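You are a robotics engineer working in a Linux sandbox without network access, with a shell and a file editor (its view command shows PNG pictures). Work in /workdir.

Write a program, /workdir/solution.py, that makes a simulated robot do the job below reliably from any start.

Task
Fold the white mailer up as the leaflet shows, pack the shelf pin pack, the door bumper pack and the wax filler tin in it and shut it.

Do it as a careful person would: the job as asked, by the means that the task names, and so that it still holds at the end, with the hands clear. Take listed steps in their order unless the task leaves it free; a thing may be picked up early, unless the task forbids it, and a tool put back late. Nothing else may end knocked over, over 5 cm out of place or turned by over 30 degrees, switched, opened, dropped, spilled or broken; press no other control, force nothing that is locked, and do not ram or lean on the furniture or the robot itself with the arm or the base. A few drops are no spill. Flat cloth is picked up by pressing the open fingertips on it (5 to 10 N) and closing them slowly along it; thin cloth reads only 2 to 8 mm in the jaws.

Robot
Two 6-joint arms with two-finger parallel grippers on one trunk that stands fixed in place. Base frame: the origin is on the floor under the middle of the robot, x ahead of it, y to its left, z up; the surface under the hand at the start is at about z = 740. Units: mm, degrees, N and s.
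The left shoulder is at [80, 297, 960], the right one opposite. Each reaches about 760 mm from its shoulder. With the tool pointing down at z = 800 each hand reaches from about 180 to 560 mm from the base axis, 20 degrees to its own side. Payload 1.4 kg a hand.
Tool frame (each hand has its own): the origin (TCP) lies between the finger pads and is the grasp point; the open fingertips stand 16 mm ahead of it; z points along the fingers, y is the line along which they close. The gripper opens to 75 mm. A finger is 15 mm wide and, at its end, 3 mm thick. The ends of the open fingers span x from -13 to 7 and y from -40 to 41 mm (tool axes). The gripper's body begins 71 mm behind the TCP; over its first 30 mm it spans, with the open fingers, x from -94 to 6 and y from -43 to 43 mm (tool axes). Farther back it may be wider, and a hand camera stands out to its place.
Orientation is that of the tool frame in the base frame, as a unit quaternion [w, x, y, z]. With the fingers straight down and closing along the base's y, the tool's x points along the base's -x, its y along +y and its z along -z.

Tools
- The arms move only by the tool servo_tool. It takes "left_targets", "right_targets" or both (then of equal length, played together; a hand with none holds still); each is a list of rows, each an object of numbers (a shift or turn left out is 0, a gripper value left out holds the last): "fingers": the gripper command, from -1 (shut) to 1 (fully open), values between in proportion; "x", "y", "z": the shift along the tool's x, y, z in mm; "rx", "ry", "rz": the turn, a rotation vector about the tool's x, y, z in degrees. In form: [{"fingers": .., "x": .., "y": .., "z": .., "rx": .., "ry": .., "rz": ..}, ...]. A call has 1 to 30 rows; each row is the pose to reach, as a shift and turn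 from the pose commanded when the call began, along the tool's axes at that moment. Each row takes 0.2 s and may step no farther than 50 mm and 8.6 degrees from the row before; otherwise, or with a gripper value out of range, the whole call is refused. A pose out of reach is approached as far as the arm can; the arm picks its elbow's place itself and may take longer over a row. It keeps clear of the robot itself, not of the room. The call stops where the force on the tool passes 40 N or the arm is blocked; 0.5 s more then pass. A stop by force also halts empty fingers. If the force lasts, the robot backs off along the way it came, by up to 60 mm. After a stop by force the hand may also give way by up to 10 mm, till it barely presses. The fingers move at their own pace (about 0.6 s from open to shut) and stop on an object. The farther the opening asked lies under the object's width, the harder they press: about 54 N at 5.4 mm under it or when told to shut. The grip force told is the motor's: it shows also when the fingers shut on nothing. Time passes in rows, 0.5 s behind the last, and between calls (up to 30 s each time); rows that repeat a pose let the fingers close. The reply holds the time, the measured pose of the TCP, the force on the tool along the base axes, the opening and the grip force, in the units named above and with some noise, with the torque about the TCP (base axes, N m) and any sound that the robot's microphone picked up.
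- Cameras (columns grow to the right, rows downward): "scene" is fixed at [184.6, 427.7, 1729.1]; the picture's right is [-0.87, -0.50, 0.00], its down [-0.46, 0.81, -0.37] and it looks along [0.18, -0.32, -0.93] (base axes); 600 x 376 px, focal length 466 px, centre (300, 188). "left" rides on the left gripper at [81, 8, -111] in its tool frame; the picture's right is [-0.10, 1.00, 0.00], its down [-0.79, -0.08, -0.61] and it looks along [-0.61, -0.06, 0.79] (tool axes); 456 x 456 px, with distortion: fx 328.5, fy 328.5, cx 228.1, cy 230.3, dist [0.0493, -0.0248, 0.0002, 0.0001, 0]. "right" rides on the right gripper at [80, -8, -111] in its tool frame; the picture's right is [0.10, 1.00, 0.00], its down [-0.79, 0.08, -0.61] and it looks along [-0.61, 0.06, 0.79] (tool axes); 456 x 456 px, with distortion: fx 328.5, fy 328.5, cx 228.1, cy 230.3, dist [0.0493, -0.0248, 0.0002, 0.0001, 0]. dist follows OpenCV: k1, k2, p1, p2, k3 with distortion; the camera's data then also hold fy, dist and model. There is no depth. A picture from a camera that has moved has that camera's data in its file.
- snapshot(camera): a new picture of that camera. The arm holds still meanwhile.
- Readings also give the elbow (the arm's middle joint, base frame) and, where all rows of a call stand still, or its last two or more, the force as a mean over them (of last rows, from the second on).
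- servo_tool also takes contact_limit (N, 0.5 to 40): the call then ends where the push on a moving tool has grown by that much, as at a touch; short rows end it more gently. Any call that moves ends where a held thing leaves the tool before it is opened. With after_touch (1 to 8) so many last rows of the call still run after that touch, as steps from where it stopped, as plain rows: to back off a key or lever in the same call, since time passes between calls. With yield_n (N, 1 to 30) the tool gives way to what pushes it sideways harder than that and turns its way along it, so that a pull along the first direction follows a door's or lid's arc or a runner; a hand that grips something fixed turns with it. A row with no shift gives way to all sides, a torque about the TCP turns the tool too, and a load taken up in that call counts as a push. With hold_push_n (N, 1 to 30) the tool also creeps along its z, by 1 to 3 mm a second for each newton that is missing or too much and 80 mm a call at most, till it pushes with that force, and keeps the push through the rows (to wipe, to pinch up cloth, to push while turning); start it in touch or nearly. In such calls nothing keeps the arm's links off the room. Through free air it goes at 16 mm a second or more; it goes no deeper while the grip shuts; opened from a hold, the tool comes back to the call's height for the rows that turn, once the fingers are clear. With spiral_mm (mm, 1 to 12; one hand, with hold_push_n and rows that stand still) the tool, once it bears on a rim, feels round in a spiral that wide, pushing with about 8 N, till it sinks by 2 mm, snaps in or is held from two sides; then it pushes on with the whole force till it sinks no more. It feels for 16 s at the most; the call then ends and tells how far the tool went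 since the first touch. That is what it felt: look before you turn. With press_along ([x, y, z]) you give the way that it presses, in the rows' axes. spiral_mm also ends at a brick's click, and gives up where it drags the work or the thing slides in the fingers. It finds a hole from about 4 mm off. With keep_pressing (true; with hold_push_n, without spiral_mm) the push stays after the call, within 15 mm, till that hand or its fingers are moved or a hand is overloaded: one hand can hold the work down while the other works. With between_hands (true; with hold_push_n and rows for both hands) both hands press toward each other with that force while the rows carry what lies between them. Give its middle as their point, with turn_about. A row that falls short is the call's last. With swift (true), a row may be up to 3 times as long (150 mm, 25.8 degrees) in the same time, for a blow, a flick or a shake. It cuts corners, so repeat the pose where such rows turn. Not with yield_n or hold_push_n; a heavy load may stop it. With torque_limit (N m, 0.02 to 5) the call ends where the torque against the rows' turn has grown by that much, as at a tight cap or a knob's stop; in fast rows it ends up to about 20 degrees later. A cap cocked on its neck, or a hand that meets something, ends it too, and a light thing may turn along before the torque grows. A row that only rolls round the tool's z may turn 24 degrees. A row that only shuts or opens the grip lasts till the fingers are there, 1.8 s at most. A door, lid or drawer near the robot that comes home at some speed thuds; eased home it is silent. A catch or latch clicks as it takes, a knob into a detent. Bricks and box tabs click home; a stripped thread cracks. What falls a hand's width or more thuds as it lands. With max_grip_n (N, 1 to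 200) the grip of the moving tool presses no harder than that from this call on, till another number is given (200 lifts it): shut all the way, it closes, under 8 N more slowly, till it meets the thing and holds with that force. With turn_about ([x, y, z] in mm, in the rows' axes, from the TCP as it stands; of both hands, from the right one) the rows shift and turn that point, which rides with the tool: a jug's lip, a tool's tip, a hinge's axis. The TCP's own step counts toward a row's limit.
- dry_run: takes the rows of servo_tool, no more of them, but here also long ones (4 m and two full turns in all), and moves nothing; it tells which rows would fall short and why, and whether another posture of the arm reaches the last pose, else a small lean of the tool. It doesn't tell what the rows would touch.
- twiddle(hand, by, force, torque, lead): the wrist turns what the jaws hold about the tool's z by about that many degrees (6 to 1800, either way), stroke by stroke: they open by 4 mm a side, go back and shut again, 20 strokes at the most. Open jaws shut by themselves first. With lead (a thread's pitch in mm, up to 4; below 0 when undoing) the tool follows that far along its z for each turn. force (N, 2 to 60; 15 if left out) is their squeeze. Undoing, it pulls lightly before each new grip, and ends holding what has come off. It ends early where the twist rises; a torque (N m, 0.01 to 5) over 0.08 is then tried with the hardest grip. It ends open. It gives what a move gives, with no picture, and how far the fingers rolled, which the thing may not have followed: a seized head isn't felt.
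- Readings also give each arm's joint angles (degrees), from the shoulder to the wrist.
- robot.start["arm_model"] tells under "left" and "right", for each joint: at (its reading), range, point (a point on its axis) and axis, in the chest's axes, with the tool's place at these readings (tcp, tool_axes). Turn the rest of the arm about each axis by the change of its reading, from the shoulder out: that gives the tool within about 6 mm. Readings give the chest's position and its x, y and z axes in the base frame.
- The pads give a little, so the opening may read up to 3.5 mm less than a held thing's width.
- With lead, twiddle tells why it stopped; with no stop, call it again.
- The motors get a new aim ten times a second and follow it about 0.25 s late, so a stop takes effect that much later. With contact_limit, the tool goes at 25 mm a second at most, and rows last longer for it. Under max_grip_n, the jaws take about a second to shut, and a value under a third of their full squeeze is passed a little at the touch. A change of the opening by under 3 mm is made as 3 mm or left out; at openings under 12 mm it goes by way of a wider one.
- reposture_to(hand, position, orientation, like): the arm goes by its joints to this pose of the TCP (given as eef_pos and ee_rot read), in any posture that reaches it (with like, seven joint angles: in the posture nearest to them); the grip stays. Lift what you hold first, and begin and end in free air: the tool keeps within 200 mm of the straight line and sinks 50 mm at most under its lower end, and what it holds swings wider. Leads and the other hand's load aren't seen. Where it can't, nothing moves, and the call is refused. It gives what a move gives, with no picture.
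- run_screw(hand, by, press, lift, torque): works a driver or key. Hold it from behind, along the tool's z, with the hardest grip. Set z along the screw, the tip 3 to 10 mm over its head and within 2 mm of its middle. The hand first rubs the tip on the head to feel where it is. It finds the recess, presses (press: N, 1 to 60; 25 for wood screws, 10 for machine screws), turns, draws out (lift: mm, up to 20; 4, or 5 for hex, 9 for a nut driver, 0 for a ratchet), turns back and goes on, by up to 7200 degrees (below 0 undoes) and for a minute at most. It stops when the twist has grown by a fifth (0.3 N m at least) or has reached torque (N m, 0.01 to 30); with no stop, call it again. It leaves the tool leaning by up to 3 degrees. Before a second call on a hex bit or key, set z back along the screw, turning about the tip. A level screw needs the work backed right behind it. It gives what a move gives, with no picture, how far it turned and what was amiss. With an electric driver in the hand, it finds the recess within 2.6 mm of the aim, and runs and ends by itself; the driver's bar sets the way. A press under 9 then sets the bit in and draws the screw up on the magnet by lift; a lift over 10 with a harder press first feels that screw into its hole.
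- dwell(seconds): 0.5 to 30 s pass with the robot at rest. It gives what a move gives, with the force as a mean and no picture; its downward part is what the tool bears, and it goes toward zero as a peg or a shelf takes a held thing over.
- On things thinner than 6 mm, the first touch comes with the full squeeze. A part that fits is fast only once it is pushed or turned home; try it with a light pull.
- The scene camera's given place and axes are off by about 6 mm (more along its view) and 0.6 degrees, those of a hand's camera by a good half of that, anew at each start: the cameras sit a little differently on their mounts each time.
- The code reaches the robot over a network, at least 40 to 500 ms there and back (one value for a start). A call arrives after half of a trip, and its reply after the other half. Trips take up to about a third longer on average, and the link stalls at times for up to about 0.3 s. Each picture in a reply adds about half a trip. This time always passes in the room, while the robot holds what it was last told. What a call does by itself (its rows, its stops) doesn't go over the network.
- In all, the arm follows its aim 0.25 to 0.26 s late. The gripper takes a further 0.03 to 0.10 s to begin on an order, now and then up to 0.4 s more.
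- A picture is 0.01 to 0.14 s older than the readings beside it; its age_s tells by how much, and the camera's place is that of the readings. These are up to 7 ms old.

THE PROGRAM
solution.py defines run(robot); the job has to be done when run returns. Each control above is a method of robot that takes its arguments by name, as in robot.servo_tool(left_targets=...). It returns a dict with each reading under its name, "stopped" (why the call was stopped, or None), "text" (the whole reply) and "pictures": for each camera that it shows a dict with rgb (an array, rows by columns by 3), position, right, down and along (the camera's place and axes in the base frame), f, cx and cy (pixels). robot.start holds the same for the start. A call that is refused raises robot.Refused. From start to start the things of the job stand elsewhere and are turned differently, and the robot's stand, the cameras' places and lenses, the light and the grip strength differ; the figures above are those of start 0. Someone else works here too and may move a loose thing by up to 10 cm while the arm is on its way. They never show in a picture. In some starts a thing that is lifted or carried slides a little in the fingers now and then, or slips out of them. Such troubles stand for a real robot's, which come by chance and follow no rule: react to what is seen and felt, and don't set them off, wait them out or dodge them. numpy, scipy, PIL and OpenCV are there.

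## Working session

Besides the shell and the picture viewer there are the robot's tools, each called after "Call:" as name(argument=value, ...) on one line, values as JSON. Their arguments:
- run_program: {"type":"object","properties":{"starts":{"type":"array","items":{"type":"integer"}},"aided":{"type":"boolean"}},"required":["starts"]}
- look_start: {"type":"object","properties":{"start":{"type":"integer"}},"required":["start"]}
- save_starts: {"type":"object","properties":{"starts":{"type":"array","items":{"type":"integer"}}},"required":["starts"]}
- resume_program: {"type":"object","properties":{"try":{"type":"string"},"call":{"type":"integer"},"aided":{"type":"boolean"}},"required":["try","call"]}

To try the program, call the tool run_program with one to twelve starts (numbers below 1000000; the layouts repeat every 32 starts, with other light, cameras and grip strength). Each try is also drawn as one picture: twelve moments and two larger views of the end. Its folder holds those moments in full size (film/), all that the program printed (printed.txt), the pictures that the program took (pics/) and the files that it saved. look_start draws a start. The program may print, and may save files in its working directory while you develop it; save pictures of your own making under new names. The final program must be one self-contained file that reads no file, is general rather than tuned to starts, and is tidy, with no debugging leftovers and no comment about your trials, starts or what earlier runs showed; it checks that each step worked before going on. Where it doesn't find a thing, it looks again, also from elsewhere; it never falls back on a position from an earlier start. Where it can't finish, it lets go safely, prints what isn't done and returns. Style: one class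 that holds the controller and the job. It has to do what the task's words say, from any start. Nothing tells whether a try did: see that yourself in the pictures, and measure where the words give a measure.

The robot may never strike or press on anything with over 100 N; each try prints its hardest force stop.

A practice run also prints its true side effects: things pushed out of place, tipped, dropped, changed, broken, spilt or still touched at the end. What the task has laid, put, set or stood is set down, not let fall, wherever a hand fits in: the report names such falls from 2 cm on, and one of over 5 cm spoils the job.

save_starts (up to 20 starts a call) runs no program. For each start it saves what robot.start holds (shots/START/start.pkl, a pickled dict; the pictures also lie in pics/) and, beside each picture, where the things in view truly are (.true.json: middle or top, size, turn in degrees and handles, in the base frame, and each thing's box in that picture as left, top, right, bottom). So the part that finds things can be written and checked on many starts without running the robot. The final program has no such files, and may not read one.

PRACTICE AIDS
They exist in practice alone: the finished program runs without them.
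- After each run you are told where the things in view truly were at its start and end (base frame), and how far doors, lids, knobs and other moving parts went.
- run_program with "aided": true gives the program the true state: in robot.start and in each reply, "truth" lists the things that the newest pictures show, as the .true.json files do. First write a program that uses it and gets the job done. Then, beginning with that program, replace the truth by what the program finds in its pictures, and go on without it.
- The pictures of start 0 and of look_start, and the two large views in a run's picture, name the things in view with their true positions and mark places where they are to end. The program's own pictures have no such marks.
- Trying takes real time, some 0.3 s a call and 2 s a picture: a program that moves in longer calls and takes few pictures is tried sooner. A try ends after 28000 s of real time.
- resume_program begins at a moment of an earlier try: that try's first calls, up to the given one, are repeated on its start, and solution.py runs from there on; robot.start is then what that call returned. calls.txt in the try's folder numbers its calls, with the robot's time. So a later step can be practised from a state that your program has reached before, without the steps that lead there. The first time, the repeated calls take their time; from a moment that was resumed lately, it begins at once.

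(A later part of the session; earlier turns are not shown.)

Call:
run_program(starts=[1036,1037,1038,1039,1040,1041,1042,1043,1044,1045,1046,1047], aided=false)

```text
start 1036: the program ran to its end; ended at 1207 s after 619 calls; force stops 0; side effects: none; picture: runs/110_start1036/film.png
truly, at the start (base frame, mm): white mailer middle [421.0, 178.0, 741.0], turned -62.0 degrees; shelf pin pack middle [484.0, -104.0, 749.0], turned -35.0 degrees; white mailer inside top [425.0, 180.0, 743.0], turned -62.0 degrees; door bumper pack middle [611.0, -32.0, 748.0], turned 179.0 degrees; wax filler tin middle [359.0, -113.0, 749.0], turned 134.0 degrees; white mailer front wall middle [339.0, 134.0, 741.0], turned to 0.0 degrees (shut 90.0, open 0.0); white mailer left front ear middle [284.0, 238.0, 741.0], turned to -0.0 degrees (shut 90.0, open 0.0); white mailer left outer wall middle [362.0, 289.0, 741.0], turned to 0.0 degrees (shut 90.0, open 0.0); white mailer right front ear middle [395.0, 31.0, 741.0], turned to -0.0 degrees (shut 90.0, open 0.0); spin cap middle [320.0, -461.0, 755.0], turned 0.0 degrees; spin cap middle [320.0, -395.0, 755.0], turned 0.0 degrees; white mailer right outer wall middle [481.0, 67.0, 741.0], turned to 0.0 degrees (shut 90.0, open 0.0); white mailer back wall middle [504.0, 223.0, 741.0], turned to -0.0 degrees (shut 90.0, open 0.0); white mailer left wall top middle [345.0, 321.0, 741.0], turned to 0.0 degrees (shut 90.0, open 0.0); white mailer left back ear middle [448.0, 326.0, 741.0], turned to 0.0 degrees (shut 90.0, open 0.0); white mailer right wall top middle [498.0, 35.0, 741.0], turned to 0.0 degrees (shut 90.0, open 0.0)
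truly, at the end (base frame, mm): spin cap middle [320.0, -461.0, 755.0], turned 0.0 degrees; spin cap middle [320.0, -395.0, 755.0], turned 0.0 degrees; blue square tile middle [335.0, -300.0, 745.0], turned -90.0 degrees; teal oblong tile middle [345.0, -685.0, 745.0], turned 0.0 degrees; yellow square tile middle [413.0, -300.0, 745.0], turned -90.0 degrees; white oblong tile middle [345.0, -763.0, 745.0], turned 0.0 degrees; setting board middle [505.0, -495.0, 766.0], turned -90.0 degrees; white oblong tile middle [473.0, -685.0, 745.0], turned 0.0 degrees; yellow square tile middle [491.0, -300.0, 745.0], turned -90.0 degrees; black liner middle [450.0, -230.0, 747.0], turned 0.0 degrees
truly, parts that move: white mailer front wall turns from 90 (shut) to 0 (open) degrees: 0 at the start, 0 to 151.7 on the way, 89.4 at the end; white mailer left front ear turns from 90 (shut) to 0 (open) degrees: -0 at the start, -41.2 to 154 on the way, 89.6 at the end; white mailer left outer wall turns from 90 (shut) to 0 (open) degrees: 0 at the start, -0.1 to 90.5 on the way, 89.7 at the end; white mailer right front ear turns from 90 (shut) to 0 (open) degrees: -0 at the start, -41.2 to 152.8 on the way, 89.6 at the end; white mailer right outer wall turns from 90 (shut) to 0 (open) degrees: 0 at the start, -2.4 to 90.4 on the way, 89.7 at the end; white mailer back wall turns from 90 (shut) to 0 (open) degrees: -0 at the start, -0.4 to 92.1 on the way, 91 at the end; white mailer left wall top turns from 90 (shut) to 0 (open) degrees: 0 at the start, -0.3 to 80.6 on the way, 77.6 at the end; white mailer left back ear turns from 90 (shut) to 0 (open) degrees: 0 at the start, 0 to 153.6 on the way, 89.6 at the end
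The mailer is folded, packed and shut.

start 1037: the program ran to its end; ended at 1254 s after 637 calls; force stops 1, the hardest at 40 N; side effects: none; picture: runs/110_start1037/film.png
truly, at the start (base frame, mm): white mailer middle [445.0, 102.0, 741.0], turned -90.0 degrees; shelf pin pack middle [454.0, -191.0, 749.0], turned 59.0 degrees; white mailer inside top [449.0, 102.0, 743.0], turned -90.0 degrees; door bumper pack middle [672.0, -137.0, 748.0], turned 171.0 degrees; wax filler tin middle [756.0, -98.0, 749.0], turned 145.0 degrees; spin cap middle [420.0, -561.0, 755.0], turned 0.0 degrees; spin cap middle [420.0, -495.0, 755.0], turned 0.0 degrees; blue square tile middle [435.0, -400.0, 745.0], turned -90.0 degrees; white mailer front wall middle [352.0, 102.0, 741.0], turned to 0.0 degrees (shut 90.0, open 0.0); white mailer left front ear middle [352.0, 219.0, 741.0], turned to -0.0 degrees (shut 90.0, open 0.0); yellow square tile middle [513.0, -400.0, 745.0], turned -90.0 degrees; white mailer right front ear middle [353.0, -16.0, 741.0], turned to -0.0 degrees (shut 90.0, open 0.0); white mailer left outer wall middle [445.0, 228.0, 741.0], turned to 0.0 degrees (shut 90.0, open 0.0); white mailer left wall top middle [445.0, 264.0, 741.0], turned to 0.0 degrees (shut 90.0, open 0.0); white mailer left inner wall middle [444.0, 299.0, 741.0], turned to 0.0 degrees (shut 90.0, open 0.0); teal oblong tile middle [445.0, -785.0, 745.0], turned 0.0 degrees
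truly, at the end (base frame, mm): spin cap middle [420.0, -495.0, 755.0], turned 0.0 degrees; blue square tile middle [435.0, -400.0, 745.0], turned -90.0 degrees; yellow square tile middle [513.0, -400.0, 745.0], turned -90.0 degrees
truly, parts that move: white mailer front wall turns from 90 (shut) to 0 (open) degrees: 0 at the start, -0.1 to 150 on the way, 89.2 at the end; white mailer left front ear turns from 90 (shut) to 0 (open) degrees: -0 at the start, -34.3 to 153.7 on the way, 89.6 at the end; white mailer right front ear turns from 90 (shut) to 0 (open) degrees: -0 at the start, -34.3 to 153.2 on the way, 89.6 at the end; white mailer left outer wall turns from 90 (shut) to 0 (open) degrees: 0 at the start, -2.1 to 90.5 on the way, 89.7 at the end; white mailer left wall top turns from 90 (shut) to 0 (open) degrees: 0 at the start, -0.3 to 81.1 on the way, 77.9 at the end; white mailer left inner wall turns from 90 (shut) to 0 (open) degrees: 0 at the start, 0 to 139 on the way, 101.4 at the end; white mailer left back ear turns from 90 (shut) to 0 (open) degrees: 0 at the start, 0 to 153.7 on the way, 89.6 at the end; white mailer right outer wall turns from 90 (shut) to 0 (open) degrees: 0 at the start, -5.4 to 90.4 on the way, 89.7 at the end
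The mailer is folded, packed and shut.

start 1038: the program ran to its end; ended at 1253 s after 633 calls; force stops 0; side effects: none; picture: runs/110_start1038/film.png
truly, at the start (base frame, mm): white mailer middle [416.0, 202.0, 741.0], turned -109.0 degrees; shelf pin pack middle [367.0, -90.0, 749.0], turned -3.0 degrees; white mailer inside top [420.0, 201.0, 743.0], turned -109.0 degrees; door bumper pack middle [626.0, -73.0, 748.0], turned 71.0 degrees; wax filler tin middle [469.0, -40.0, 749.0], turned 20.0 degrees; white mailer front wall middle [328.0, 233.0, 741.0], turned to 0.0 degrees (shut 90.0, open 0.0); spin cap middle [320.0, -395.0, 755.0], turned 0.0 degrees; spin cap middle [320.0, -461.0, 755.0], turned 0.0 degrees; white mailer left front ear middle [367.0, 343.0, 741.0], turned to -0.0 degrees (shut 90.0, open 0.0); white mailer right front ear middle [291.0, 121.0, 741.0], turned to -0.0 degrees (shut 90.0, open 0.0); blue square tile middle [335.0, -300.0, 745.0], turned -90.0 degrees; white mailer left outer wall middle [457.0, 322.0, 741.0], turned to 0.0 degrees (shut 90.0, open 0.0); white mailer right outer wall middle [376.0, 83.0, 741.0], turned to 0.0 degrees (shut 90.0, open 0.0); yellow square tile middle [413.0, -300.0, 745.0], turned -90.0 degrees; white mailer left wall top middle [469.0, 355.0, 741.0], turned to 0.0 degrees (shut 90.0, open 0.0); white mailer right wall top middle [364.0, 49.0, 741.0], turned to 0.0 degrees (shut 90.0, open 0.0)
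truly, at the end (base frame, mm): spin cap middle [320.0, -461.0, 755.0], turned 0.0 degrees; spin cap middle [320.0, -395.0, 755.0], turned 0.0 degrees; blue square tile middle [335.0, -300.0, 745.0], turned -90.0 degrees; teal oblong tile middle [345.0, -685.0, 745.0], turned 0.0 degrees; yellow square tile middle [413.0, -300.0, 745.0], turned -90.0 degrees; white oblong tile middle [345.0, -763.0, 745.0], turned 0.0 degrees; setting board middle [505.0, -495.0, 766.0], turned -90.0 degrees; white oblong tile middle [473.0, -685.0, 745.0], turned 0.0 degrees; yellow square tile middle [491.0, -300.0, 745.0], turned -90.0 degrees; black liner middle [450.0, -230.0, 747.0], turned 0.0 degrees
truly, parts that move: white mailer front wall turns from 90 (shut) to 0 (open) degrees: 0 at the start, 0 to 152 on the way, 89.4 at the end; white mailer left front ear turns from 90 (shut) to 0 (open) degrees: -0 at the start, -42.4 to 153.6 on the way, 89.6 at the end; white mailer right front ear turns from 90 (shut) to 0 (open) degrees: -0 at the start, -42.4 to 153 on the way, 89.6 at the end; white mailer left outer wall turns from 90 (shut) to 0 (open) degrees: 0 at the start, -0.1 to 90.4 on the way, 89.7 at the end; white mailer right outer wall turns from 90 (shut) to 0 (open) degrees: 0 at the start, -2.3 to 90.5 on the way, 89.7 at the end; white mailer left wall top turns from 90 (shut) to 0 (open) degrees: 0 at the start, -0.4 to 83.5 on the way, 80 at the end; white mailer right wall top turns from 90 (shut) to 0 (open) degrees: 0 at the start, -0.2 to 81 on the way, 78.1 at the end; white mailer left inner wall turns from 90 (shut) to 0 (open) degrees: 0 at the start, 0 to 138 on the way, 99.3 at the end
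The mailer is folded, packed and shut.

start 1039: the program ran to its end; ended at 1118 s after 603 calls; force stops 0; side effects: none; picture: runs/110_start1039/film.png
truly, at the start (base frame, mm): white mailer middle [466.0, 229.0, 741.0], turned -132.0 degrees; shelf pin pack middle [570.0, -86.0, 749.0], turned -107.0 degrees; white mailer inside top [469.0, 226.0, 743.0], turned -132.0 degrees; door bumper pack middle [680.0, -159.0, 748.0], turned -131.0 degrees; wax filler tin middle [383.0, -91.0, 749.0], turned 31.0 degrees; white mailer right outer wall middle [382.0, 134.0, 741.0], turned to 0.0 degrees (shut 90.0, open 0.0); white mailer right wall top middle [358.0, 107.0, 741.0], turned to 0.0 degrees (shut 90.0, open 0.0); white mailer right front ear middle [319.0, 202.0, 741.0], turned to -0.0 degrees (shut 90.0, open 0.0); white mailer right inner wall middle [335.0, 81.0, 741.0], turned to 0.0 degrees (shut 90.0, open 0.0); white mailer right back ear middle [457.0, 79.0, 741.0], turned to 0.0 degrees (shut 90.0, open 0.0); white mailer front wall middle [396.0, 291.0, 741.0], turned to 0.0 degrees (shut 90.0, open 0.0); spin cap middle [370.0, -461.0, 755.0], turned 0.0 degrees; white mailer back wall middle [536.0, 166.0, 741.0], turned to -0.0 degrees (shut 90.0, open 0.0); spin cap middle [370.0, -395.0, 755.0], turned 0.0 degrees; white mailer right lid wing middle [536.0, 25.0, 741.0], turned to 0.0 degrees (shut 90.0, open 0.0); blue square tile middle [385.0, -300.0, 745.0], turned -90.0 degrees
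truly, at the end (base frame, mm): spin cap middle [370.0, -461.0, 755.0], turned 0.0 degrees; spin cap middle [370.0, -395.0, 755.0], turned 0.0 degrees; blue square tile middle [385.0, -300.0, 745.0], turned -90.0 degrees; teal oblong tile middle [395.0, -685.0, 745.0], turned 0.0 degrees; yellow square tile middle [463.0, -300.0, 745.0], turned -90.0 degrees; white oblong tile middle [395.0, -763.0, 745.0], turned 0.0 degrees; setting board middle [555.0, -495.0, 766.0], turned -90.0 degrees
truly, parts that move: white mailer right outer wall turns from 90 (shut) to 0 (open) degrees: 0 at the start, -1.8 to 90.4 on the way, 89.7 at the end; white mailer right wall top turns from 90 (shut) to 0 (open) degrees: 0 at the start, -0.3 to 80.9 on the way, 78.2 at the end; white mailer right front ear turns from 90 (shut) to 0 (open) degrees: -0 at the start, -36 to 153 on the way, 89.6 at the end; white mailer right inner wall turns from 90 (shut) to 0 (open) degrees: 0 at the start, 0 to 139.9 on the way, 101.1 at the end; white mailer right back ear turns from 90 (shut) to 0 (open) degrees: 0 at the start, 0 to 154.2 on the way, 89.6 at the end; white mailer front wall turns from 90 (shut) to 0 (open) degrees: 0 at the start, 0 to 150.3 on the way, 89.3 at the end; white mailer back wall turns from 90 (shut) to 0 (open) degrees: -0 at the start, -0.4 to 91.8 on the way, 91.1 at the end; white mailer right lid wing turns from 90 (shut) to 0 (open) degrees: 0 at the start, -1.3 to 151.5 on the way, 89.9 at the end
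The mailer is folded, packed and shut.

start 1040: the program ran to its end; ended at 1122 s after 618 calls; force stops 1, the hardest at 40 N; side effects: none; picture: runs/110_start1040/film.png
truly, at the start (base frame, mm): white mailer middle [425.0, 143.0, 741.0], turned -45.0 degrees; shelf pin pack middle [467.0, -141.0, 749.0], turned -37.0 degrees; white mailer inside top [428.0, 145.0, 743.0], turned -45.0 degrees; door bumper pack middle [654.0, -86.0, 748.0], turned 124.0 degrees; wax filler tin middle [633.0, -196.0, 749.0], turned -106.0 degrees; spin cap middle [320.0, -445.0, 755.0], turned 0.0 degrees; spin cap middle [320.0, -511.0, 755.0], turned 0.0 degrees; white mailer left front ear middle [277.0, 160.0, 741.0], turned to 0.0 degrees (shut 90.0, open 0.0); blue square tile middle [335.0, -350.0, 745.0], turned -90.0 degrees; white mailer front wall middle [359.0, 77.0, 741.0], turned to 0.0 degrees (shut 90.0, open 0.0); yellow square tile middle [413.0, -350.0, 745.0], turned -90.0 degrees; white mailer left outer wall middle [337.0, 232.0, 741.0], turned to 0.0 degrees (shut 90.0, open 0.0); white mailer left wall top middle [311.0, 257.0, 741.0], turned to 0.0 degrees (shut 90.0, open 0.0); white mailer left inner wall middle [286.0, 282.0, 741.0], turned to -0.0 degrees (shut 90.0, open 0.0); white mailer right front ear middle [443.0, -6.0, 741.0], turned to -0.0 degrees (shut 90.0, open 0.0); setting board middle [505.0, -545.0, 766.0], turned -90.0 degrees
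truly, at the end (base frame, mm): spin cap middle [320.0, -511.0, 755.0], turned 0.0 degrees; spin cap middle [320.0, -445.0, 755.0], turned 0.0 degrees; blue square tile middle [335.0, -350.0, 745.0], turned -90.0 degrees; yellow square tile middle [413.0, -350.0, 745.0], turned -90.0 degrees; teal oblong tile middle [345.0, -735.0, 745.0], turned 0.0 degrees; setting board middle [505.0, -545.0, 766.0], turned -90.0 degrees; black liner middle [450.0, -280.0, 747.0], turned 0.0 degrees; yellow square tile middle [491.0, -350.0, 745.0], turned -90.0 degrees; white oblong tile middle [345.0, -813.0, 745.0], turned 0.0 degrees; black liner middle [450.0, -235.0, 747.0], turned 0.0 degrees; white oblong tile middle [473.0, -735.0, 745.0], turned 0.0 degrees
truly, parts that move: white mailer left front ear turns from 90 (shut) to 0 (open) degrees: 0 at the start, -40.2 to 153.6 on the way, 89.6 at the end; white mailer front wall turns from 90 (shut) to 0 (open) degrees: 0 at the start, -0.1 to 151.4 on the way, 89.4 at the end; white mailer left outer wall turns from 90 (shut) to 0 (open) degrees: 0 at the start, -0.1 to 90.5 on the way, 89.7 at the end; white mailer left wall top turns from 90 (shut) to 0 (open) degrees: 0 at the start, -0.3 to 81.1 on the way, 77.9 at the end; white mailer left inner wall turns from 90 (shut) to 0 (open) degrees: -0 at the start, -0 to 138.6 on the way, 101.3 at the end; white mailer right front ear turns from 90 (shut) to 0 (open) degrees: -0 at the start, -40.2 to 153.1 on the way, 89.6 at the end; white mailer left back ear turns from 90 (shut) to 0 (open) degrees: 0 at the start, 0 to 153.5 on the way, 89.6 at the end; white mailer left lid wing turns from 90 (shut) to 0 (open) degrees: 0 at the start, -0.5 to 151.4 on the way,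 89.9 at the end
The mailer is folded, packed and shut.

start 1041: the program ran to its end; ended at 1250 s after 644 calls; force stops 0; side effects: none; picture: runs/110_start1041/film.png
truly, at the start (base frame, mm): white mailer middle [451.0, 139.0, 741.0], turned -70.0 degrees; shelf pin pack middle [515.0, -158.0, 749.0], turned 72.0 degrees; white mailer inside top [454.0, 140.0, 743.0], turned -70.0 degrees; door bumper pack middle [647.0, -22.0, 748.0], turned 115.0 degrees; wax filler tin middle [412.0, -134.0, 749.0], turned 14.0 degrees; white mailer front wall middle [362.0, 107.0, 741.0], turned to 0.0 degrees (shut 90.0, open 0.0); white mailer left front ear middle [324.0, 218.0, 741.0], turned to -0.0 degrees (shut 90.0, open 0.0); white mailer right front ear middle [403.0, -3.0, 741.0], turned to -0.0 degrees (shut 90.0, open 0.0); white mailer left outer wall middle [408.0, 258.0, 741.0], turned to 0.0 degrees (shut 90.0, open 0.0); white mailer left wall top middle [396.0, 291.0, 741.0], turned to 0.0 degrees (shut 90.0, open 0.0); white mailer left inner wall middle [385.0, 325.0, 741.0], turned to 0.0 degrees (shut 90.0, open 0.0); white mailer right outer wall middle [493.0, 20.0, 741.0], turned to 0.0 degrees (shut 90.0, open 0.0); white mailer right inner wall middle [517.0, -47.0, 741.0], turned to 0.0 degrees (shut 90.0, open 0.0); white mailer right wall top middle [505.0, -14.0, 741.0], turned to 0.0 degrees (shut 90.0, open 0.0); black liner middle [500.0, -285.0, 747.0], turned 0.0 degrees; white mailer back wall middle [539.0, 170.0, 741.0], turned to -0.0 degrees (shut 90.0, open 0.0)
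truly, at the end (base frame, mm): spin cap middle [370.0, -495.0, 755.0], turned 0.0 degrees; spin cap middle [370.0, -561.0, 755.0], turned 0.0 degrees; blue square tile middle [385.0, -400.0, 745.0], turned -90.0 degrees; yellow square tile middle [463.0, -400.0, 745.0], turned -90.0 degrees; black liner middle [500.0, -330.0, 747.0], turned 0.0 degrees; teal oblong tile middle [395.0, -785.0, 745.0], turned 0.0 degrees; yellow square tile middle [541.0, -400.0, 745.0], turned -90.0 degrees; black liner middle [500.0, -285.0, 747.0], turned 0.0 degrees; setting board middle [555.0, -595.0, 766.0], turned -90.0 degrees
truly, parts that move: white mailer front wall turns from 90 (shut) to 0 (open) degrees: 0 at the start, 0 to 150.8 on the way, 89.3 at the end; white mailer left front ear turns from 90 (shut) to 0 (open) degrees: -0 at the start, -38.1 to 153.9 on the way, 89.6 at the end; white mailer right front ear turns from 90 (shut) to 0 (open) degrees: -0 at the start, -38.1 to 153 on the way, 89.5 at the end; white mailer left outer wall turns from 90 (shut) to 0 (open) degrees: 0 at the start, -0.1 to 90.5 on the way, 89.7 at the end; white mailer left wall top turns from 90 (shut) to 0 (open) degrees: 0 at the start, -0.4 to 80.7 on the way, 77.4 at the end; white mailer left inner wall turns from 90 (shut) to 0 (open) degrees: 0 at the start, 0 to 136.8 on the way, 101.8 at the end; white mailer right outer wall turns from 90 (shut) to 0 (open) degrees: 0 at the start, -3.6 to 90.4 on the way, 89.6 at the end; white mailer right inner wall turns from 90 (shut) to 0 (open) degrees: 0 at the start, 0 to 139.3 on the way, 97.8 at the end
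The mailer is folded, packed and shut.

start 1042: the program ran to its end; ended at 1106 s after 595 calls; force stops 0; side effects: none; picture: runs/110_start1042/film.png
truly, at the start (base frame, mm): white mailer middle [444.0, 116.0, 741.0], turned -90.0 degrees; shelf pin pack middle [561.0, -162.0, 749.0], turned 156.0 degrees; white mailer inside top [448.0, 116.0, 743.0], turned -90.0 degrees; door bumper pack middle [611.0, -77.0, 748.0], turned -87.0 degrees; wax filler tin middle [370.0, -177.0, 749.0], turned -148.0 degrees; white mailer front wall middle [351.0, 116.0, 741.0], turned to 0.0 degrees (shut 90.0, open 0.0); white mailer right front ear middle [351.0, -1.0, 741.0], turned to -0.0 degrees (shut 90.0, open 0.0); white mailer left front ear middle [352.0, 234.0, 741.0], turned to -0.0 degrees (shut 90.0, open 0.0); white mailer right inner wall middle [443.0, -81.0, 741.0], turned to 0.0 degrees (shut 90.0, open 0.0); white mailer right wall top middle [443.0, -46.0, 741.0], turned to 0.0 degrees (shut 90.0, open 0.0); white mailer right outer wall middle [444.0, -10.0, 741.0], turned to 0.0 degrees (shut 90.0, open 0.0); white mailer left outer wall middle [445.0, 242.0, 741.0], turned to 0.0 degrees (shut 90.0, open 0.0); black liner middle [500.0, -235.0, 747.0], turned 0.0 degrees; white mailer left wall top middle [445.0, 278.0, 741.0], turned to 0.0 degrees (shut 90.0, open 0.0); blue square tile middle [385.0, -350.0, 745.0], turned -90.0 degrees; white mailer back wall middle [539.0, 115.0, 741.0], turned to -0.0 degrees (shut 90.0, open 0.0)
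truly, at the end (base frame, mm): spin cap middle [370.0, -511.0, 755.0], turned 0.0 degrees; spin cap middle [370.0, -445.0, 755.0], turned 0.0 degrees; blue square tile middle [385.0, -350.0, 745.0], turned -90.0 degrees; yellow square tile middle [463.0, -350.0, 745.0], turned -90.0 degrees; teal oblong tile middle [395.0, -735.0, 745.0], turned 0.0 degrees; setting board middle [555.0, -545.0, 766.0], turned -90.0 degrees; black liner middle [500.0, -280.0, 747.0], turned 0.0 degrees; yellow square tile middle [541.0, -350.0, 745.0], turned -90.0 degrees; white oblong tile middle [395.0, -813.0, 745.0], turned 0.0 degrees
truly, parts that move: white mailer front wall turns from 90 (shut) to 0 (open) degrees: 0 at the start, 0 to 150.7 on the way, 89.4 at the end; white mailer right front ear turns from 90 (shut) to 0 (open) degrees: -0 at the start, -37.5 to 153.2 on the way, 89.6 at the end; white mailer left front ear turns from 90 (shut) to 0 (open) degrees: -0 at the start, -37.5 to 153.7 on the way, 89.6 at the end; white mailer right inner wall turns from 90 (shut) to 0 (open) degrees: 0 at the start, 0 to 139.2 on the way, 101.5 at the end; white mailer right wall top turns from 90 (shut) to 0 (open) degrees: 0 at the start, -0.3 to 80.3 on the way, 77.8 at the end; white mailer right outer wall turns from 90 (shut) to 0 (open) degrees: 0 at the start, -2.1 to 90.4 on the way, 89.7 at the end; white mailer left outer wall turns from 90 (shut) to 0 (open) degrees: 0 at the start, -0.1 to 90.4 on the way, 89.7 at the end; white mailer left wall top turns from 90 (shut) to 0 (open) degrees: 0 at the start, -0.4 to 82.2 on the way, 78.8 at the end
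The mailer is folded, packed and shut.

start 1043: the program ran to its end; ended at 1111 s after 614 calls; force stops 0; side effects: none; picture: runs/110_start1043/film.png
truly, at the start (base frame, mm): white mailer middle [418.0, 91.0, 741.0], turned -116.0 degrees; shelf pin pack middle [673.0, -225.0, 749.0], turned -7.0 degrees; white mailer inside top [422.0, 90.0, 743.0], turned -116.0 degrees; door bumper pack middle [581.0, -214.0, 748.0], turned -43.0 degrees; wax filler tin middle [438.0, -181.0, 749.0], turned -116.0 degrees; white mailer right front ear middle [283.0, 27.0, 741.0], turned to -0.0 degrees (shut 90.0, open 0.0); white mailer front wall middle [334.0, 133.0, 741.0], turned to 0.0 degrees (shut 90.0, open 0.0); white mailer right outer wall middle [363.0, -22.0, 741.0], turned to 0.0 degrees (shut 90.0, open 0.0); spin cap middle [370.0, -495.0, 755.0], turned 0.0 degrees; white mailer right wall top middle [347.0, -54.0, 741.0], turned to 0.0 degrees (shut 90.0, open 0.0); spin cap middle [370.0, -561.0, 755.0], turned 0.0 degrees; white mailer right inner wall middle [332.0, -86.0, 741.0], turned to 0.0 degrees (shut 90.0, open 0.0); blue square tile middle [385.0, -400.0, 745.0], turned -90.0 degrees; white mailer right back ear middle [450.0, -55.0, 741.0], turned to 0.0 degrees (shut 90.0, open 0.0); white mailer left front ear middle [387.0, 238.0, 741.0], turned to -0.0 degrees (shut 90.0, open 0.0); white mailer back wall middle [503.0, 50.0, 741.0], turned to -0.0 degrees (shut 90.0, open 0.0)
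truly, at the end (base frame, mm): spin cap middle [370.0, -495.0, 755.0], turned 0.0 degrees; spin cap middle [370.0, -561.0, 755.0], turned 0.0 degrees; blue square tile middle [385.0, -400.0, 745.0], turned -90.0 degrees; yellow square tile middle [463.0, -400.0, 745.0], turned -90.0 degrees; black liner middle [500.0, -330.0, 747.0], turned 0.0 degrees; teal oblong tile middle [395.0, -785.0, 745.0], turned 0.0 degrees; yellow square tile middle [541.0, -400.0, 745.0], turned -90.0 degrees; black liner middle [500.0, -285.0, 747.0], turned 0.0 degrees; setting board middle [555.0, -595.0, 766.0], turned -90.0 degrees
truly, parts that move: white mailer right front ear turns from 90 (shut) to 0 (open) degrees: -0 at the start, -31.4 to 153.4 on the way, 89.6 at the end; white mailer front wall turns from 90 (shut) to 0 (open) degrees: 0 at the start, 0 to 149.3 on the way, 89.2 at the end; white mailer right outer wall turns from 90 (shut) to 0 (open) degrees: 0 at the start, -4 to 90.4 on the way, 89.7 at the end; white mailer right wall top turns from 90 (shut) to 0 (open) degrees: 0 at the start, -0.3 to 80.9 on the way, 77.9 at the end; white mailer right inner wall turns from 90 (shut) to 0 (open) degrees: 0 at the start, 0 to 137.6 on the way, 101.3 at the end; white mailer right back ear turns from 90 (shut) to 0 (open) degrees: 0 at the start, 0 to 154.3 on the way, 89.6 at the end; white mailer left front ear turns from 90 (shut) to 0 (open) degrees: -0 at the start, -31.4 to 153 on the way, 89.6 at the end; white mailer back wall turns from 90 (shut) to 0 (open) degrees: -0 at the start, -0.4 to 91.4 on the way, 91.2 at the end
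The mailer is folded, packed and shut.

start 1044: the program ran to its end; ended at 1091 s after 597 calls; force stops 0; side effects: none; picture: runs/110_start1044/film.png
truly, at the start (base frame, mm): white mailer middle [349.0, 124.0, 741.0], turned -113.0 degrees; shelf pin pack middle [578.0, -256.0, 749.0], turned -59.0 degrees; white mailer inside top [353.0, 123.0, 743.0], turned -113.0 degrees; door bumper pack middle [556.0, -160.0, 748.0], turned -69.0 degrees; wax filler tin middle [365.0, -166.0, 749.0], turned 169.0 degrees; white mailer front wall middle [263.0, 161.0, 741.0], turned to 0.0 degrees (shut 90.0, open 0.0); white mailer right outer wall middle [300.0, 9.0, 741.0], turned to 0.0 degrees (shut 90.0, open 0.0); white mailer back wall middle [436.0, 87.0, 741.0], turned to -0.0 degrees (shut 90.0, open 0.0); white mailer right wall top middle [285.0, -24.0, 741.0], turned to 0.0 degrees (shut 90.0, open 0.0); black liner middle [400.0, -285.0, 747.0], turned 0.0 degrees; white mailer left outer wall middle [399.0, 240.0, 741.0], turned to 0.0 degrees (shut 90.0, open 0.0); white mailer left front ear middle [311.0, 269.0, 741.0], turned to -0.0 degrees (shut 90.0, open 0.0); white mailer right back ear middle [388.0, -20.0, 741.0], turned to 0.0 degrees (shut 90.0, open 0.0); white mailer right inner wall middle [272.0, -57.0, 741.0], turned to 0.0 degrees (shut 90.0, open 0.0); black liner middle [400.0, -330.0, 747.0], turned 0.0 degrees; white mailer left back ear middle [481.0, 196.0, 741.0], turned to 0.0 degrees (shut 90.0, open 0.0)
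truly, at the end (base frame, mm): spin cap middle [270.0, -495.0, 755.0], turned 0.0 degrees; spin cap middle [270.0, -561.0, 755.0], turned 0.0 degrees; blue square tile middle [285.0, -400.0, 745.0], turned -90.0 degrees; yellow square tile middle [363.0, -400.0, 745.0], turned -90.0 degrees; black liner middle [400.0, -330.0, 747.0], turned 0.0 degrees; yellow square tile middle [441.0, -400.0, 745.0], turned -90.0 degrees; setting board middle [455.0, -595.0, 766.0], turned -90.0 degrees; black liner middle [400.0, -285.0, 747.0], turned 0.0 degrees; teal oblong tile middle [295.0, -785.0, 745.0], turned 0.0 degrees; blue square tile middle [519.0, -400.0, 745.0], turned -90.0 degrees; white oblong tile middle [423.0, -785.0, 745.0], turned 0.0 degrees; white oblong tile middle [295.0, -863.0, 745.0], turned 0.0 degrees
truly, parts that move: white mailer front wall turns from 90 (shut) to 0 (open) degrees: 0 at the start, 0 to 150.5 on the way, 89.4 at the end; white mailer right outer wall turns from 90 (shut) to 0 (open) degrees: 0 at the start, -2.3 to 90.4 on the way, 89.7 at the end; white mailer back wall turns from 90 (shut) to 0 (open) degrees: -0 at the start, -0.4 to 91.2 on the way, 90.9 at the end; white mailer right wall top turns from 90 (shut) to 0 (open) degrees: 0 at the start, -0.3 to 81 on the way, 77.9 at the end; white mailer left outer wall turns from 90 (shut) to 0 (open) degrees: 0 at the start, -0.1 to 90.5 on the way, 89.7 at the end; white mailer left front ear turns from 90 (shut) to 0 (open) degrees: -0 at the start, -35.8 to 153.4 on the way, 89.6 at the end; white mailer right back ear turns from 90 (shut) to 0 (open) degrees: 0 at the start, 0 to 154.2 on the way, 89.6 at the end; white mailer right inner wall turns from 90 (shut)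 to 0 (open) degrees: 0 at the start, 0 to 137.2 on the way, 101.3 at the end
The mailer is folded, packed and shut.

start 1045: the program ran to its end; ended at 1155 s after 631 calls; force stops 0; side effects: none; picture: runs/110_start1045/film.png
truly, at the start (base frame, mm): white mailer middle [446.0, 241.0, 741.0], turned -79.0 degrees; shelf pin pack middle [372.0, -35.0, 749.0], turned -64.0 degrees; white mailer inside top [450.0, 241.0, 743.0], turned -79.0 degrees; door bumper pack middle [633.0, 1.0, 748.0], turned 4.0 degrees; wax filler tin middle [584.0, -85.0, 749.0], turned -7.0 degrees; spin cap middle [370.0, -411.0, 755.0], turned 0.0 degrees; spin cap middle [370.0, -345.0, 755.0], turned 0.0 degrees; teal oblong tile middle [395.0, -635.0, 745.0], turned 0.0 degrees; white mailer front wall middle [354.0, 222.0, 741.0], turned to 0.0 degrees (shut 90.0, open 0.0); setting board middle [555.0, -445.0, 766.0], turned -90.0 degrees; white mailer right front ear middle [378.0, 107.0, 741.0], turned to -0.0 degrees (shut 90.0, open 0.0); blue square tile middle [385.0, -250.0, 745.0], turned -90.0 degrees; white mailer left front ear middle [331.0, 337.0, 741.0], turned to -0.0 degrees (shut 90.0, open 0.0); white oblong tile middle [523.0, -635.0, 745.0], turned 0.0 degrees; yellow square tile middle [463.0, -250.0, 745.0], turned -90.0 degrees; white mailer right outer wall middle [471.0, 117.0, 741.0], turned to 0.0 degrees (shut 90.0, open 0.0)
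truly, at the end (base frame, mm): spin cap middle [370.0, -411.0, 755.0], turned 0.0 degrees; spin cap middle [370.0, -345.0, 755.0], turned 0.0 degrees; teal oblong tile middle [395.0, -635.0, 745.0], turned 0.0 degrees; white oblong tile middle [395.0, -713.0, 745.0], turned 0.0 degrees; blue square tile middle [385.0, -250.0, 745.0], turned -90.0 degrees; yellow square tile middle [463.0, -250.0, 745.0], turned -90.0 degrees; white oblong tile middle [523.0, -635.0, 745.0], turned 0.0 degrees; setting board middle [555.0, -445.0, 766.0], turned -90.0 degrees
truly, parts that move: white mailer front wall turns from 90 (shut) to 0 (open) degrees: 0 at the start, 0 to 150 on the way, 89.4 at the end; white mailer right front ear turns from 90 (shut) to 0 (open) degrees: -0 at the start, -34 to 153 on the way, 89.5 at the end; white mailer left front ear turns from 90 (shut) to 0 (open) degrees: -0 at the start, -34 to 152.7 on the way, 89.5 at the end; white mailer right outer wall turns from 90 (shut) to 0 (open) degrees: 0 at the start, -3.4 to 90.5 on the way, 89.6 at the end; white mailer left inner wall turns from 90 (shut) to 0 (open) degrees: 0 at the start, 0 to 135.7 on the way, 95.5 at the end; white mailer left wall top turns from 90 (shut) to 0 (open) degrees: 0 at the start, -0.3 to 86.6 on the way, 83.8 at the end; white mailer left outer wall turns from 90 (shut) to 0 (open) degrees: 0 at the start, -0.1 to 90.5 on the way, 89.6 at the end; white mailer left back ear turns from 90 (shut) to 0 (open) degrees: 0 at the start, 0 to 153.6 on the way, 89.5 at the end
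The mailer is folded, packed and shut.

start 1046: the program ran to its end; ended at 1103 s after 609 calls; force stops 0; side effects: none; picture: runs/110_start1046/film.png
truly, at the start (base frame, mm): white mailer middle [391.0, 195.0, 741.0], turned -118.0 degrees; shelf pin pack middle [437.0, -78.0, 749.0], turned 46.0 degrees; white mailer inside top [394.0, 193.0, 743.0], turned -118.0 degrees; door bumper pack middle [349.0, -131.0, 748.0], turned 93.0 degrees; wax filler tin middle [672.0, -63.0, 749.0], turned 55.0 degrees; white mailer front wall middle [308.0, 239.0, 741.0], turned to 0.0 degrees (shut 90.0, open 0.0); white mailer left front ear middle [365.0, 342.0, 741.0], turned to -0.0 degrees (shut 90.0, open 0.0); white mailer left outer wall middle [450.0, 306.0, 741.0], turned to 0.0 degrees (shut 90.0, open 0.0); white mailer right front ear middle [254.0, 135.0, 741.0], turned to -0.0 degrees (shut 90.0, open 0.0); white mailer left wall top middle [467.0, 337.0, 741.0], turned to 0.0 degrees (shut 90.0, open 0.0); white mailer back wall middle [474.0, 150.0, 741.0], turned to -0.0 degrees (shut 90.0, open 0.0); white mailer right outer wall middle [332.0, 84.0, 741.0], turned to 0.0 degrees (shut 90.0, open 0.0); white mailer left inner wall middle [484.0, 369.0, 741.0], turned to 0.0 degrees (shut 90.0, open 0.0); white mailer left back ear middle [528.0, 255.0, 741.0], turned to 0.0 degrees (shut 90.0, open 0.0); white mailer right inner wall middle [298.0, 21.0, 741.0], turned to 0.0 degrees (shut 90.0, open 0.0); white mailer right wall top middle [315.0, 52.0, 741.0], turned to 0.0 degrees (shut 90.0, open 0.0)
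truly, at the end (base frame, mm): spin cap middle [320.0, -511.0, 755.0], turned 0.0 degrees; spin cap middle [320.0, -445.0, 755.0], turned 0.0 degrees; blue square tile middle [335.0, -350.0, 745.0], turned -90.0 degrees; yellow square tile middle [413.0, -350.0, 745.0], turned -90.0 degrees; teal oblong tile middle [345.0, -735.0, 745.0], turned 0.0 degrees; setting board middle [505.0, -545.0, 766.0], turned -90.0 degrees; yellow square tile middle [491.0, -350.0, 745.0], turned -90.0 degrees; black liner middle [450.0, -280.0, 747.0], turned 0.0 degrees; white oblong tile middle [345.0, -813.0, 745.0], turned 0.0 degrees; black liner middle [450.0, -235.0, 747.0], turned 0.0 degrees; white oblong tile middle [473.0, -735.0, 745.0], turned 0.0 degrees
truly, parts that move: white mailer front wall turns from 90 (shut) to 0 (open) degrees: 0 at the start, 0 to 151 on the way, 89.4 at the end; white mailer left front ear turns from 90 (shut) to 0 (open) degrees: -0 at the start, -38.6 to 153.3 on the way, 89.6 at the end; white mailer left outer wall turns from 90 (shut) to 0 (open) degrees: 0 at the start, -0.1 to 90.4 on the way, 89.7 at the end; white mailer right front ear turns from 90 (shut) to 0 (open) degrees: -0 at the start, -38.6 to 153 on the way, 89.6 at the end; white mailer left wall top turns from 90 (shut) to 0 (open) degrees: 0 at the start, -0.5 to 81.3 on the way, 77.6 at the end; white mailer back wall turns from 90 (shut) to 0 (open) degrees: -0 at the start, -0.4 to 91.2 on the way, 90.8 at the end; white mailer right outer wall turns from 90 (shut) to 0 (open) degrees: 0 at the start, -2.7 to 90.4 on the way, 89.7 at the end; white mailer left inner wall turns from 90 (shut) to 0 (open) degrees: 0 at the start, 0 to 138.9 on the way, 101.7 at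 the end
The mailer is folded, packed and shut.

start 1047: the program ran to its end; ended at 1056 s after 581 calls; force stops 0; side effects: none; picture: runs/110_start1047/film.png
truly, at the start (base frame, mm): white mailer middle [324.0, 100.0, 741.0], turned -94.0 degrees; shelf pin pack middle [340.0, -174.0, 749.0], turned -87.0 degrees; white mailer inside top [328.0, 100.0, 743.0], turned -94.0 degrees; door bumper pack middle [541.0, -128.0, 748.0], turned 0.0 degrees; wax filler tin middle [458.0, -142.0, 749.0], turned -10.0 degrees; white mailer front wall middle [231.0, 106.0, 741.0], turned to 0.0 degrees (shut 90.0, open 0.0); white mailer back wall middle [418.0, 94.0, 741.0], turned to -0.0 degrees (shut 90.0, open 0.0); white mailer right outer wall middle [316.0, -26.0, 741.0], turned to 0.0 degrees (shut 90.0, open 0.0); white mailer right front ear middle [224.0, -11.0, 741.0], turned to -0.0 degrees (shut 90.0, open 0.0); spin cap middle [270.0, -445.0, 755.0], turned 0.0 degrees; white mailer right back ear middle [409.0, -23.0, 741.0], turned to 0.0 degrees (shut 90.0, open 0.0); spin cap middle [270.0, -511.0, 755.0], turned 0.0 degrees; white mailer left outer wall middle [332.0, 226.0, 741.0], turned to 0.0 degrees (shut 90.0, open 0.0); white mailer right wall top middle [314.0, -61.0, 741.0], turned to 0.0 degrees (shut 90.0, open 0.0); white mailer left front ear middle [239.0, 223.0, 741.0], turned to -0.0 degrees (shut 90.0, open 0.0); white mailer left back ear middle [424.0, 212.0, 741.0], turned to 0.0 degrees (shut 90.0, open 0.0)
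truly, at the end (base frame, mm): spin cap middle [270.0, -511.0, 755.0], turned 0.0 degrees; spin cap middle [270.0, -445.0, 755.0], turned 0.0 degrees; blue square tile middle [285.0, -350.0, 745.0], turned -90.0 degrees; yellow square tile middle [363.0, -350.0, 745.0], turned -90.0 degrees; teal oblong tile middle [295.0, -735.0, 745.0], turned 0.0 degrees; setting board middle [455.0, -545.0, 766.0], turned -90.0 degrees; yellow square tile middle [441.0, -350.0, 745.0], turned -90.0 degrees; black liner middle [400.0, -280.0, 747.0], turned 0.0 degrees; white oblong tile middle [423.0, -735.0, 745.0], turned 0.0 degrees; white oblong tile middle [295.0, -813.0, 745.0], turned 0.0 degrees; black liner middle [400.0, -235.0, 747.0], turned 0.0 degrees; blue square tile middle [519.0, -350.0, 745.0], turned -90.0 degrees
truly, parts that move: white mailer front wall turns from 90 (shut) to 0 (open) degrees: 0 at the start, 0 to 150.6 on the way, 89.3 at the end; white mailer back wall turns from 90 (shut) to 0 (open) degrees: -0 at the start, -0.4 to 91.8 on the way, 91 at the end; white mailer right outer wall turns from 90 (shut) to 0 (open) degrees: 0 at the start, -2.9 to 90.4 on the way, 89.6 at the end; white mailer right front ear turns from 90 (shut) to 0 (open) degrees: -0 at the start, -37.1 to 153.7 on the way, 89.5 at the end; white mailer right back ear turns from 90 (shut) to 0 (open) degrees: 0 at the start, 0 to 154.8 on the way, 89.6 at the end; white mailer left outer wall turns from 90 (shut) to 0 (open) degrees: 0 at the start, -0.1 to 90.5 on the way, 89.7 at the end; white mailer right wall top turns from 90 (shut) to 0 (open) degrees: 0 at the start, -0.2 to 84.6 on the way, 81.6 at the end; white mailer left front ear turns from 90 (shut) to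 0 (open) degrees: -0 at the start, -37.1 to 153.2 on the way, 89.6 at the end
The mailer is folded, packed and shut.
```

```bash
cd /workdir; cat sidepic.py endpic.py; python3 sidepic.py 110; ls runs/110_start1036 runs/110_start1036/film
```

```text
# sidepic.py RUN : last right-camera picture of each start
import sys,glob,cv2,numpy as np
ims=[]
for d in sorted(glob.glob(f'/workdir/runs/{sys.argv[1]}_start*')):
    im=cv2.imread(sorted(glob.glob(d+'/pics/*_right.png'),key=lambda p:int(p.split('/')[-1].split('_')[0]))[-1])[:270].copy()
    n=open(d+'/calls.txt').read().split('\n')[-60:]; k=sum('dwell' in l for l in n[-45:])
    cv2.putText(im,d.split('start')[1]+f' dw{k}',(3,16),0,.6,(0,255,255),2); ims.append(im)
ims+=[0*ims[0]]*(-len(ims)%4)
cv2.imwrite('/workdir/v/a.png',np.vstack([np.hstack(ims[i:i+4]) for i in range(0,len(ims),4)]))
# endpic.py RUN : last film frames of all starts, cropped round the box
import sys,glob,cv2,numpy as np
ims=[]
for d in sorted(glob.glob(f'/workdir/runs/{sys.argv[1]}_start*')):
    im=cv2.imread(sorted(glob.glob(d+'/film/*'))[-1])[40:340,170:520].copy()
    cv2.putText(im,d.split('start')[1],(3,16),0,.6,(0,255,255),2); ims.append(im)
ims+=[0*ims[0]]*(-len(ims)%4)
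cv2.imwrite('/workdir/v/a.png',np.vstack([np.hstack(ims[i:i+4]) for i in range(0,len(ims),4)]))
runs/110_start1036:
calls.txt
film
film.png
pics
printed.txt
solution.py

runs/110_start1036/film:
00_0s.png
01_157s.png
02_291s.png
03_469s.png
04_589s.png
05_714s.png
06_802s.png
07_948s.png
08_999s.png
09_1095s.png
10_1184s.png
11_1207s.png
```

View /workdir/v/a.png

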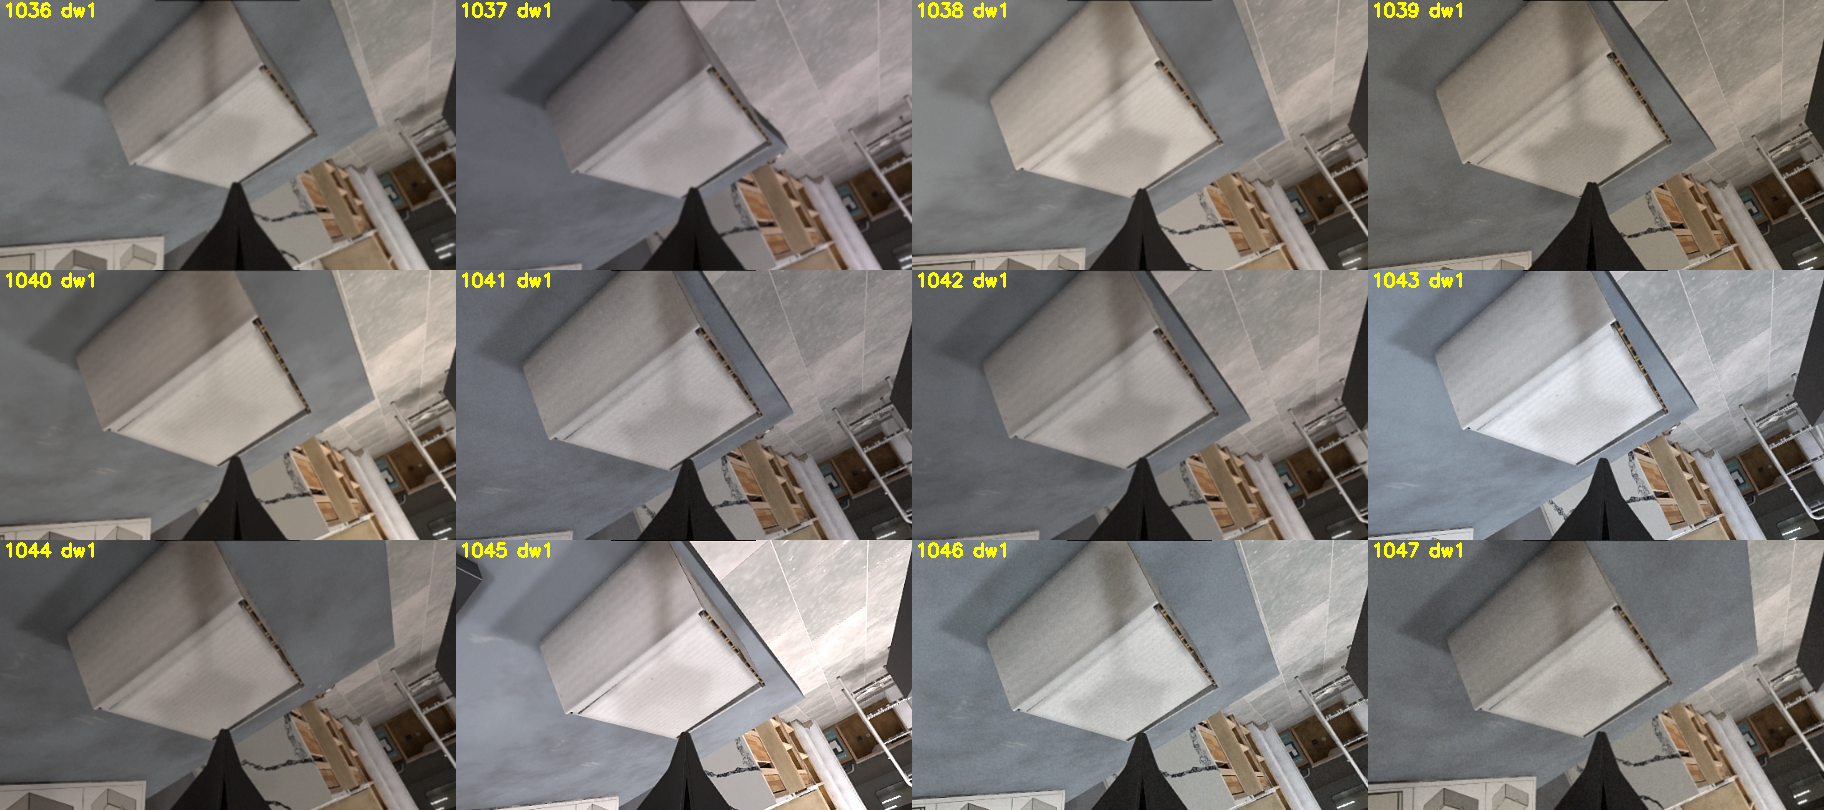

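```bash
cd /workdir && python3 endpic.py 110 && cp v/a.png v/b.png && cat > inpic.py <<'E'
# inpic.py RUN : a hand-camera picture into the box after packing, for each start
import sys,glob,cv2,numpy as np
ims=[]
for d in sorted(glob.glob(f'/workdir/runs/{sys.argv[1]}_start*')):
    ps=sorted(glob.glob(d+'/pics/*_left.png'),key=lambda p:int(p.split('/')[-1].split('_')[0]))
    for k in map(int,sys.argv[2:]):
        im=cv2.imread(ps[k]).copy(); cv2.putText(im,d.split('start')[1]+' '+ps[k].split('/')[-1],(3,16),0,.6,(0,255,255),2); ims.append(cv2.resize(im,(380,380)))
ims+=[0*ims[0]]*(-len(ims)%4)
cv2.imwrite('/workdir/v/a.png',np.vstack([np.hstack(ims[i:i+4]) for i in range(0,len(ims),4)]))
E
python3 inpic.py 110 -4
```

```text
(no output)
```

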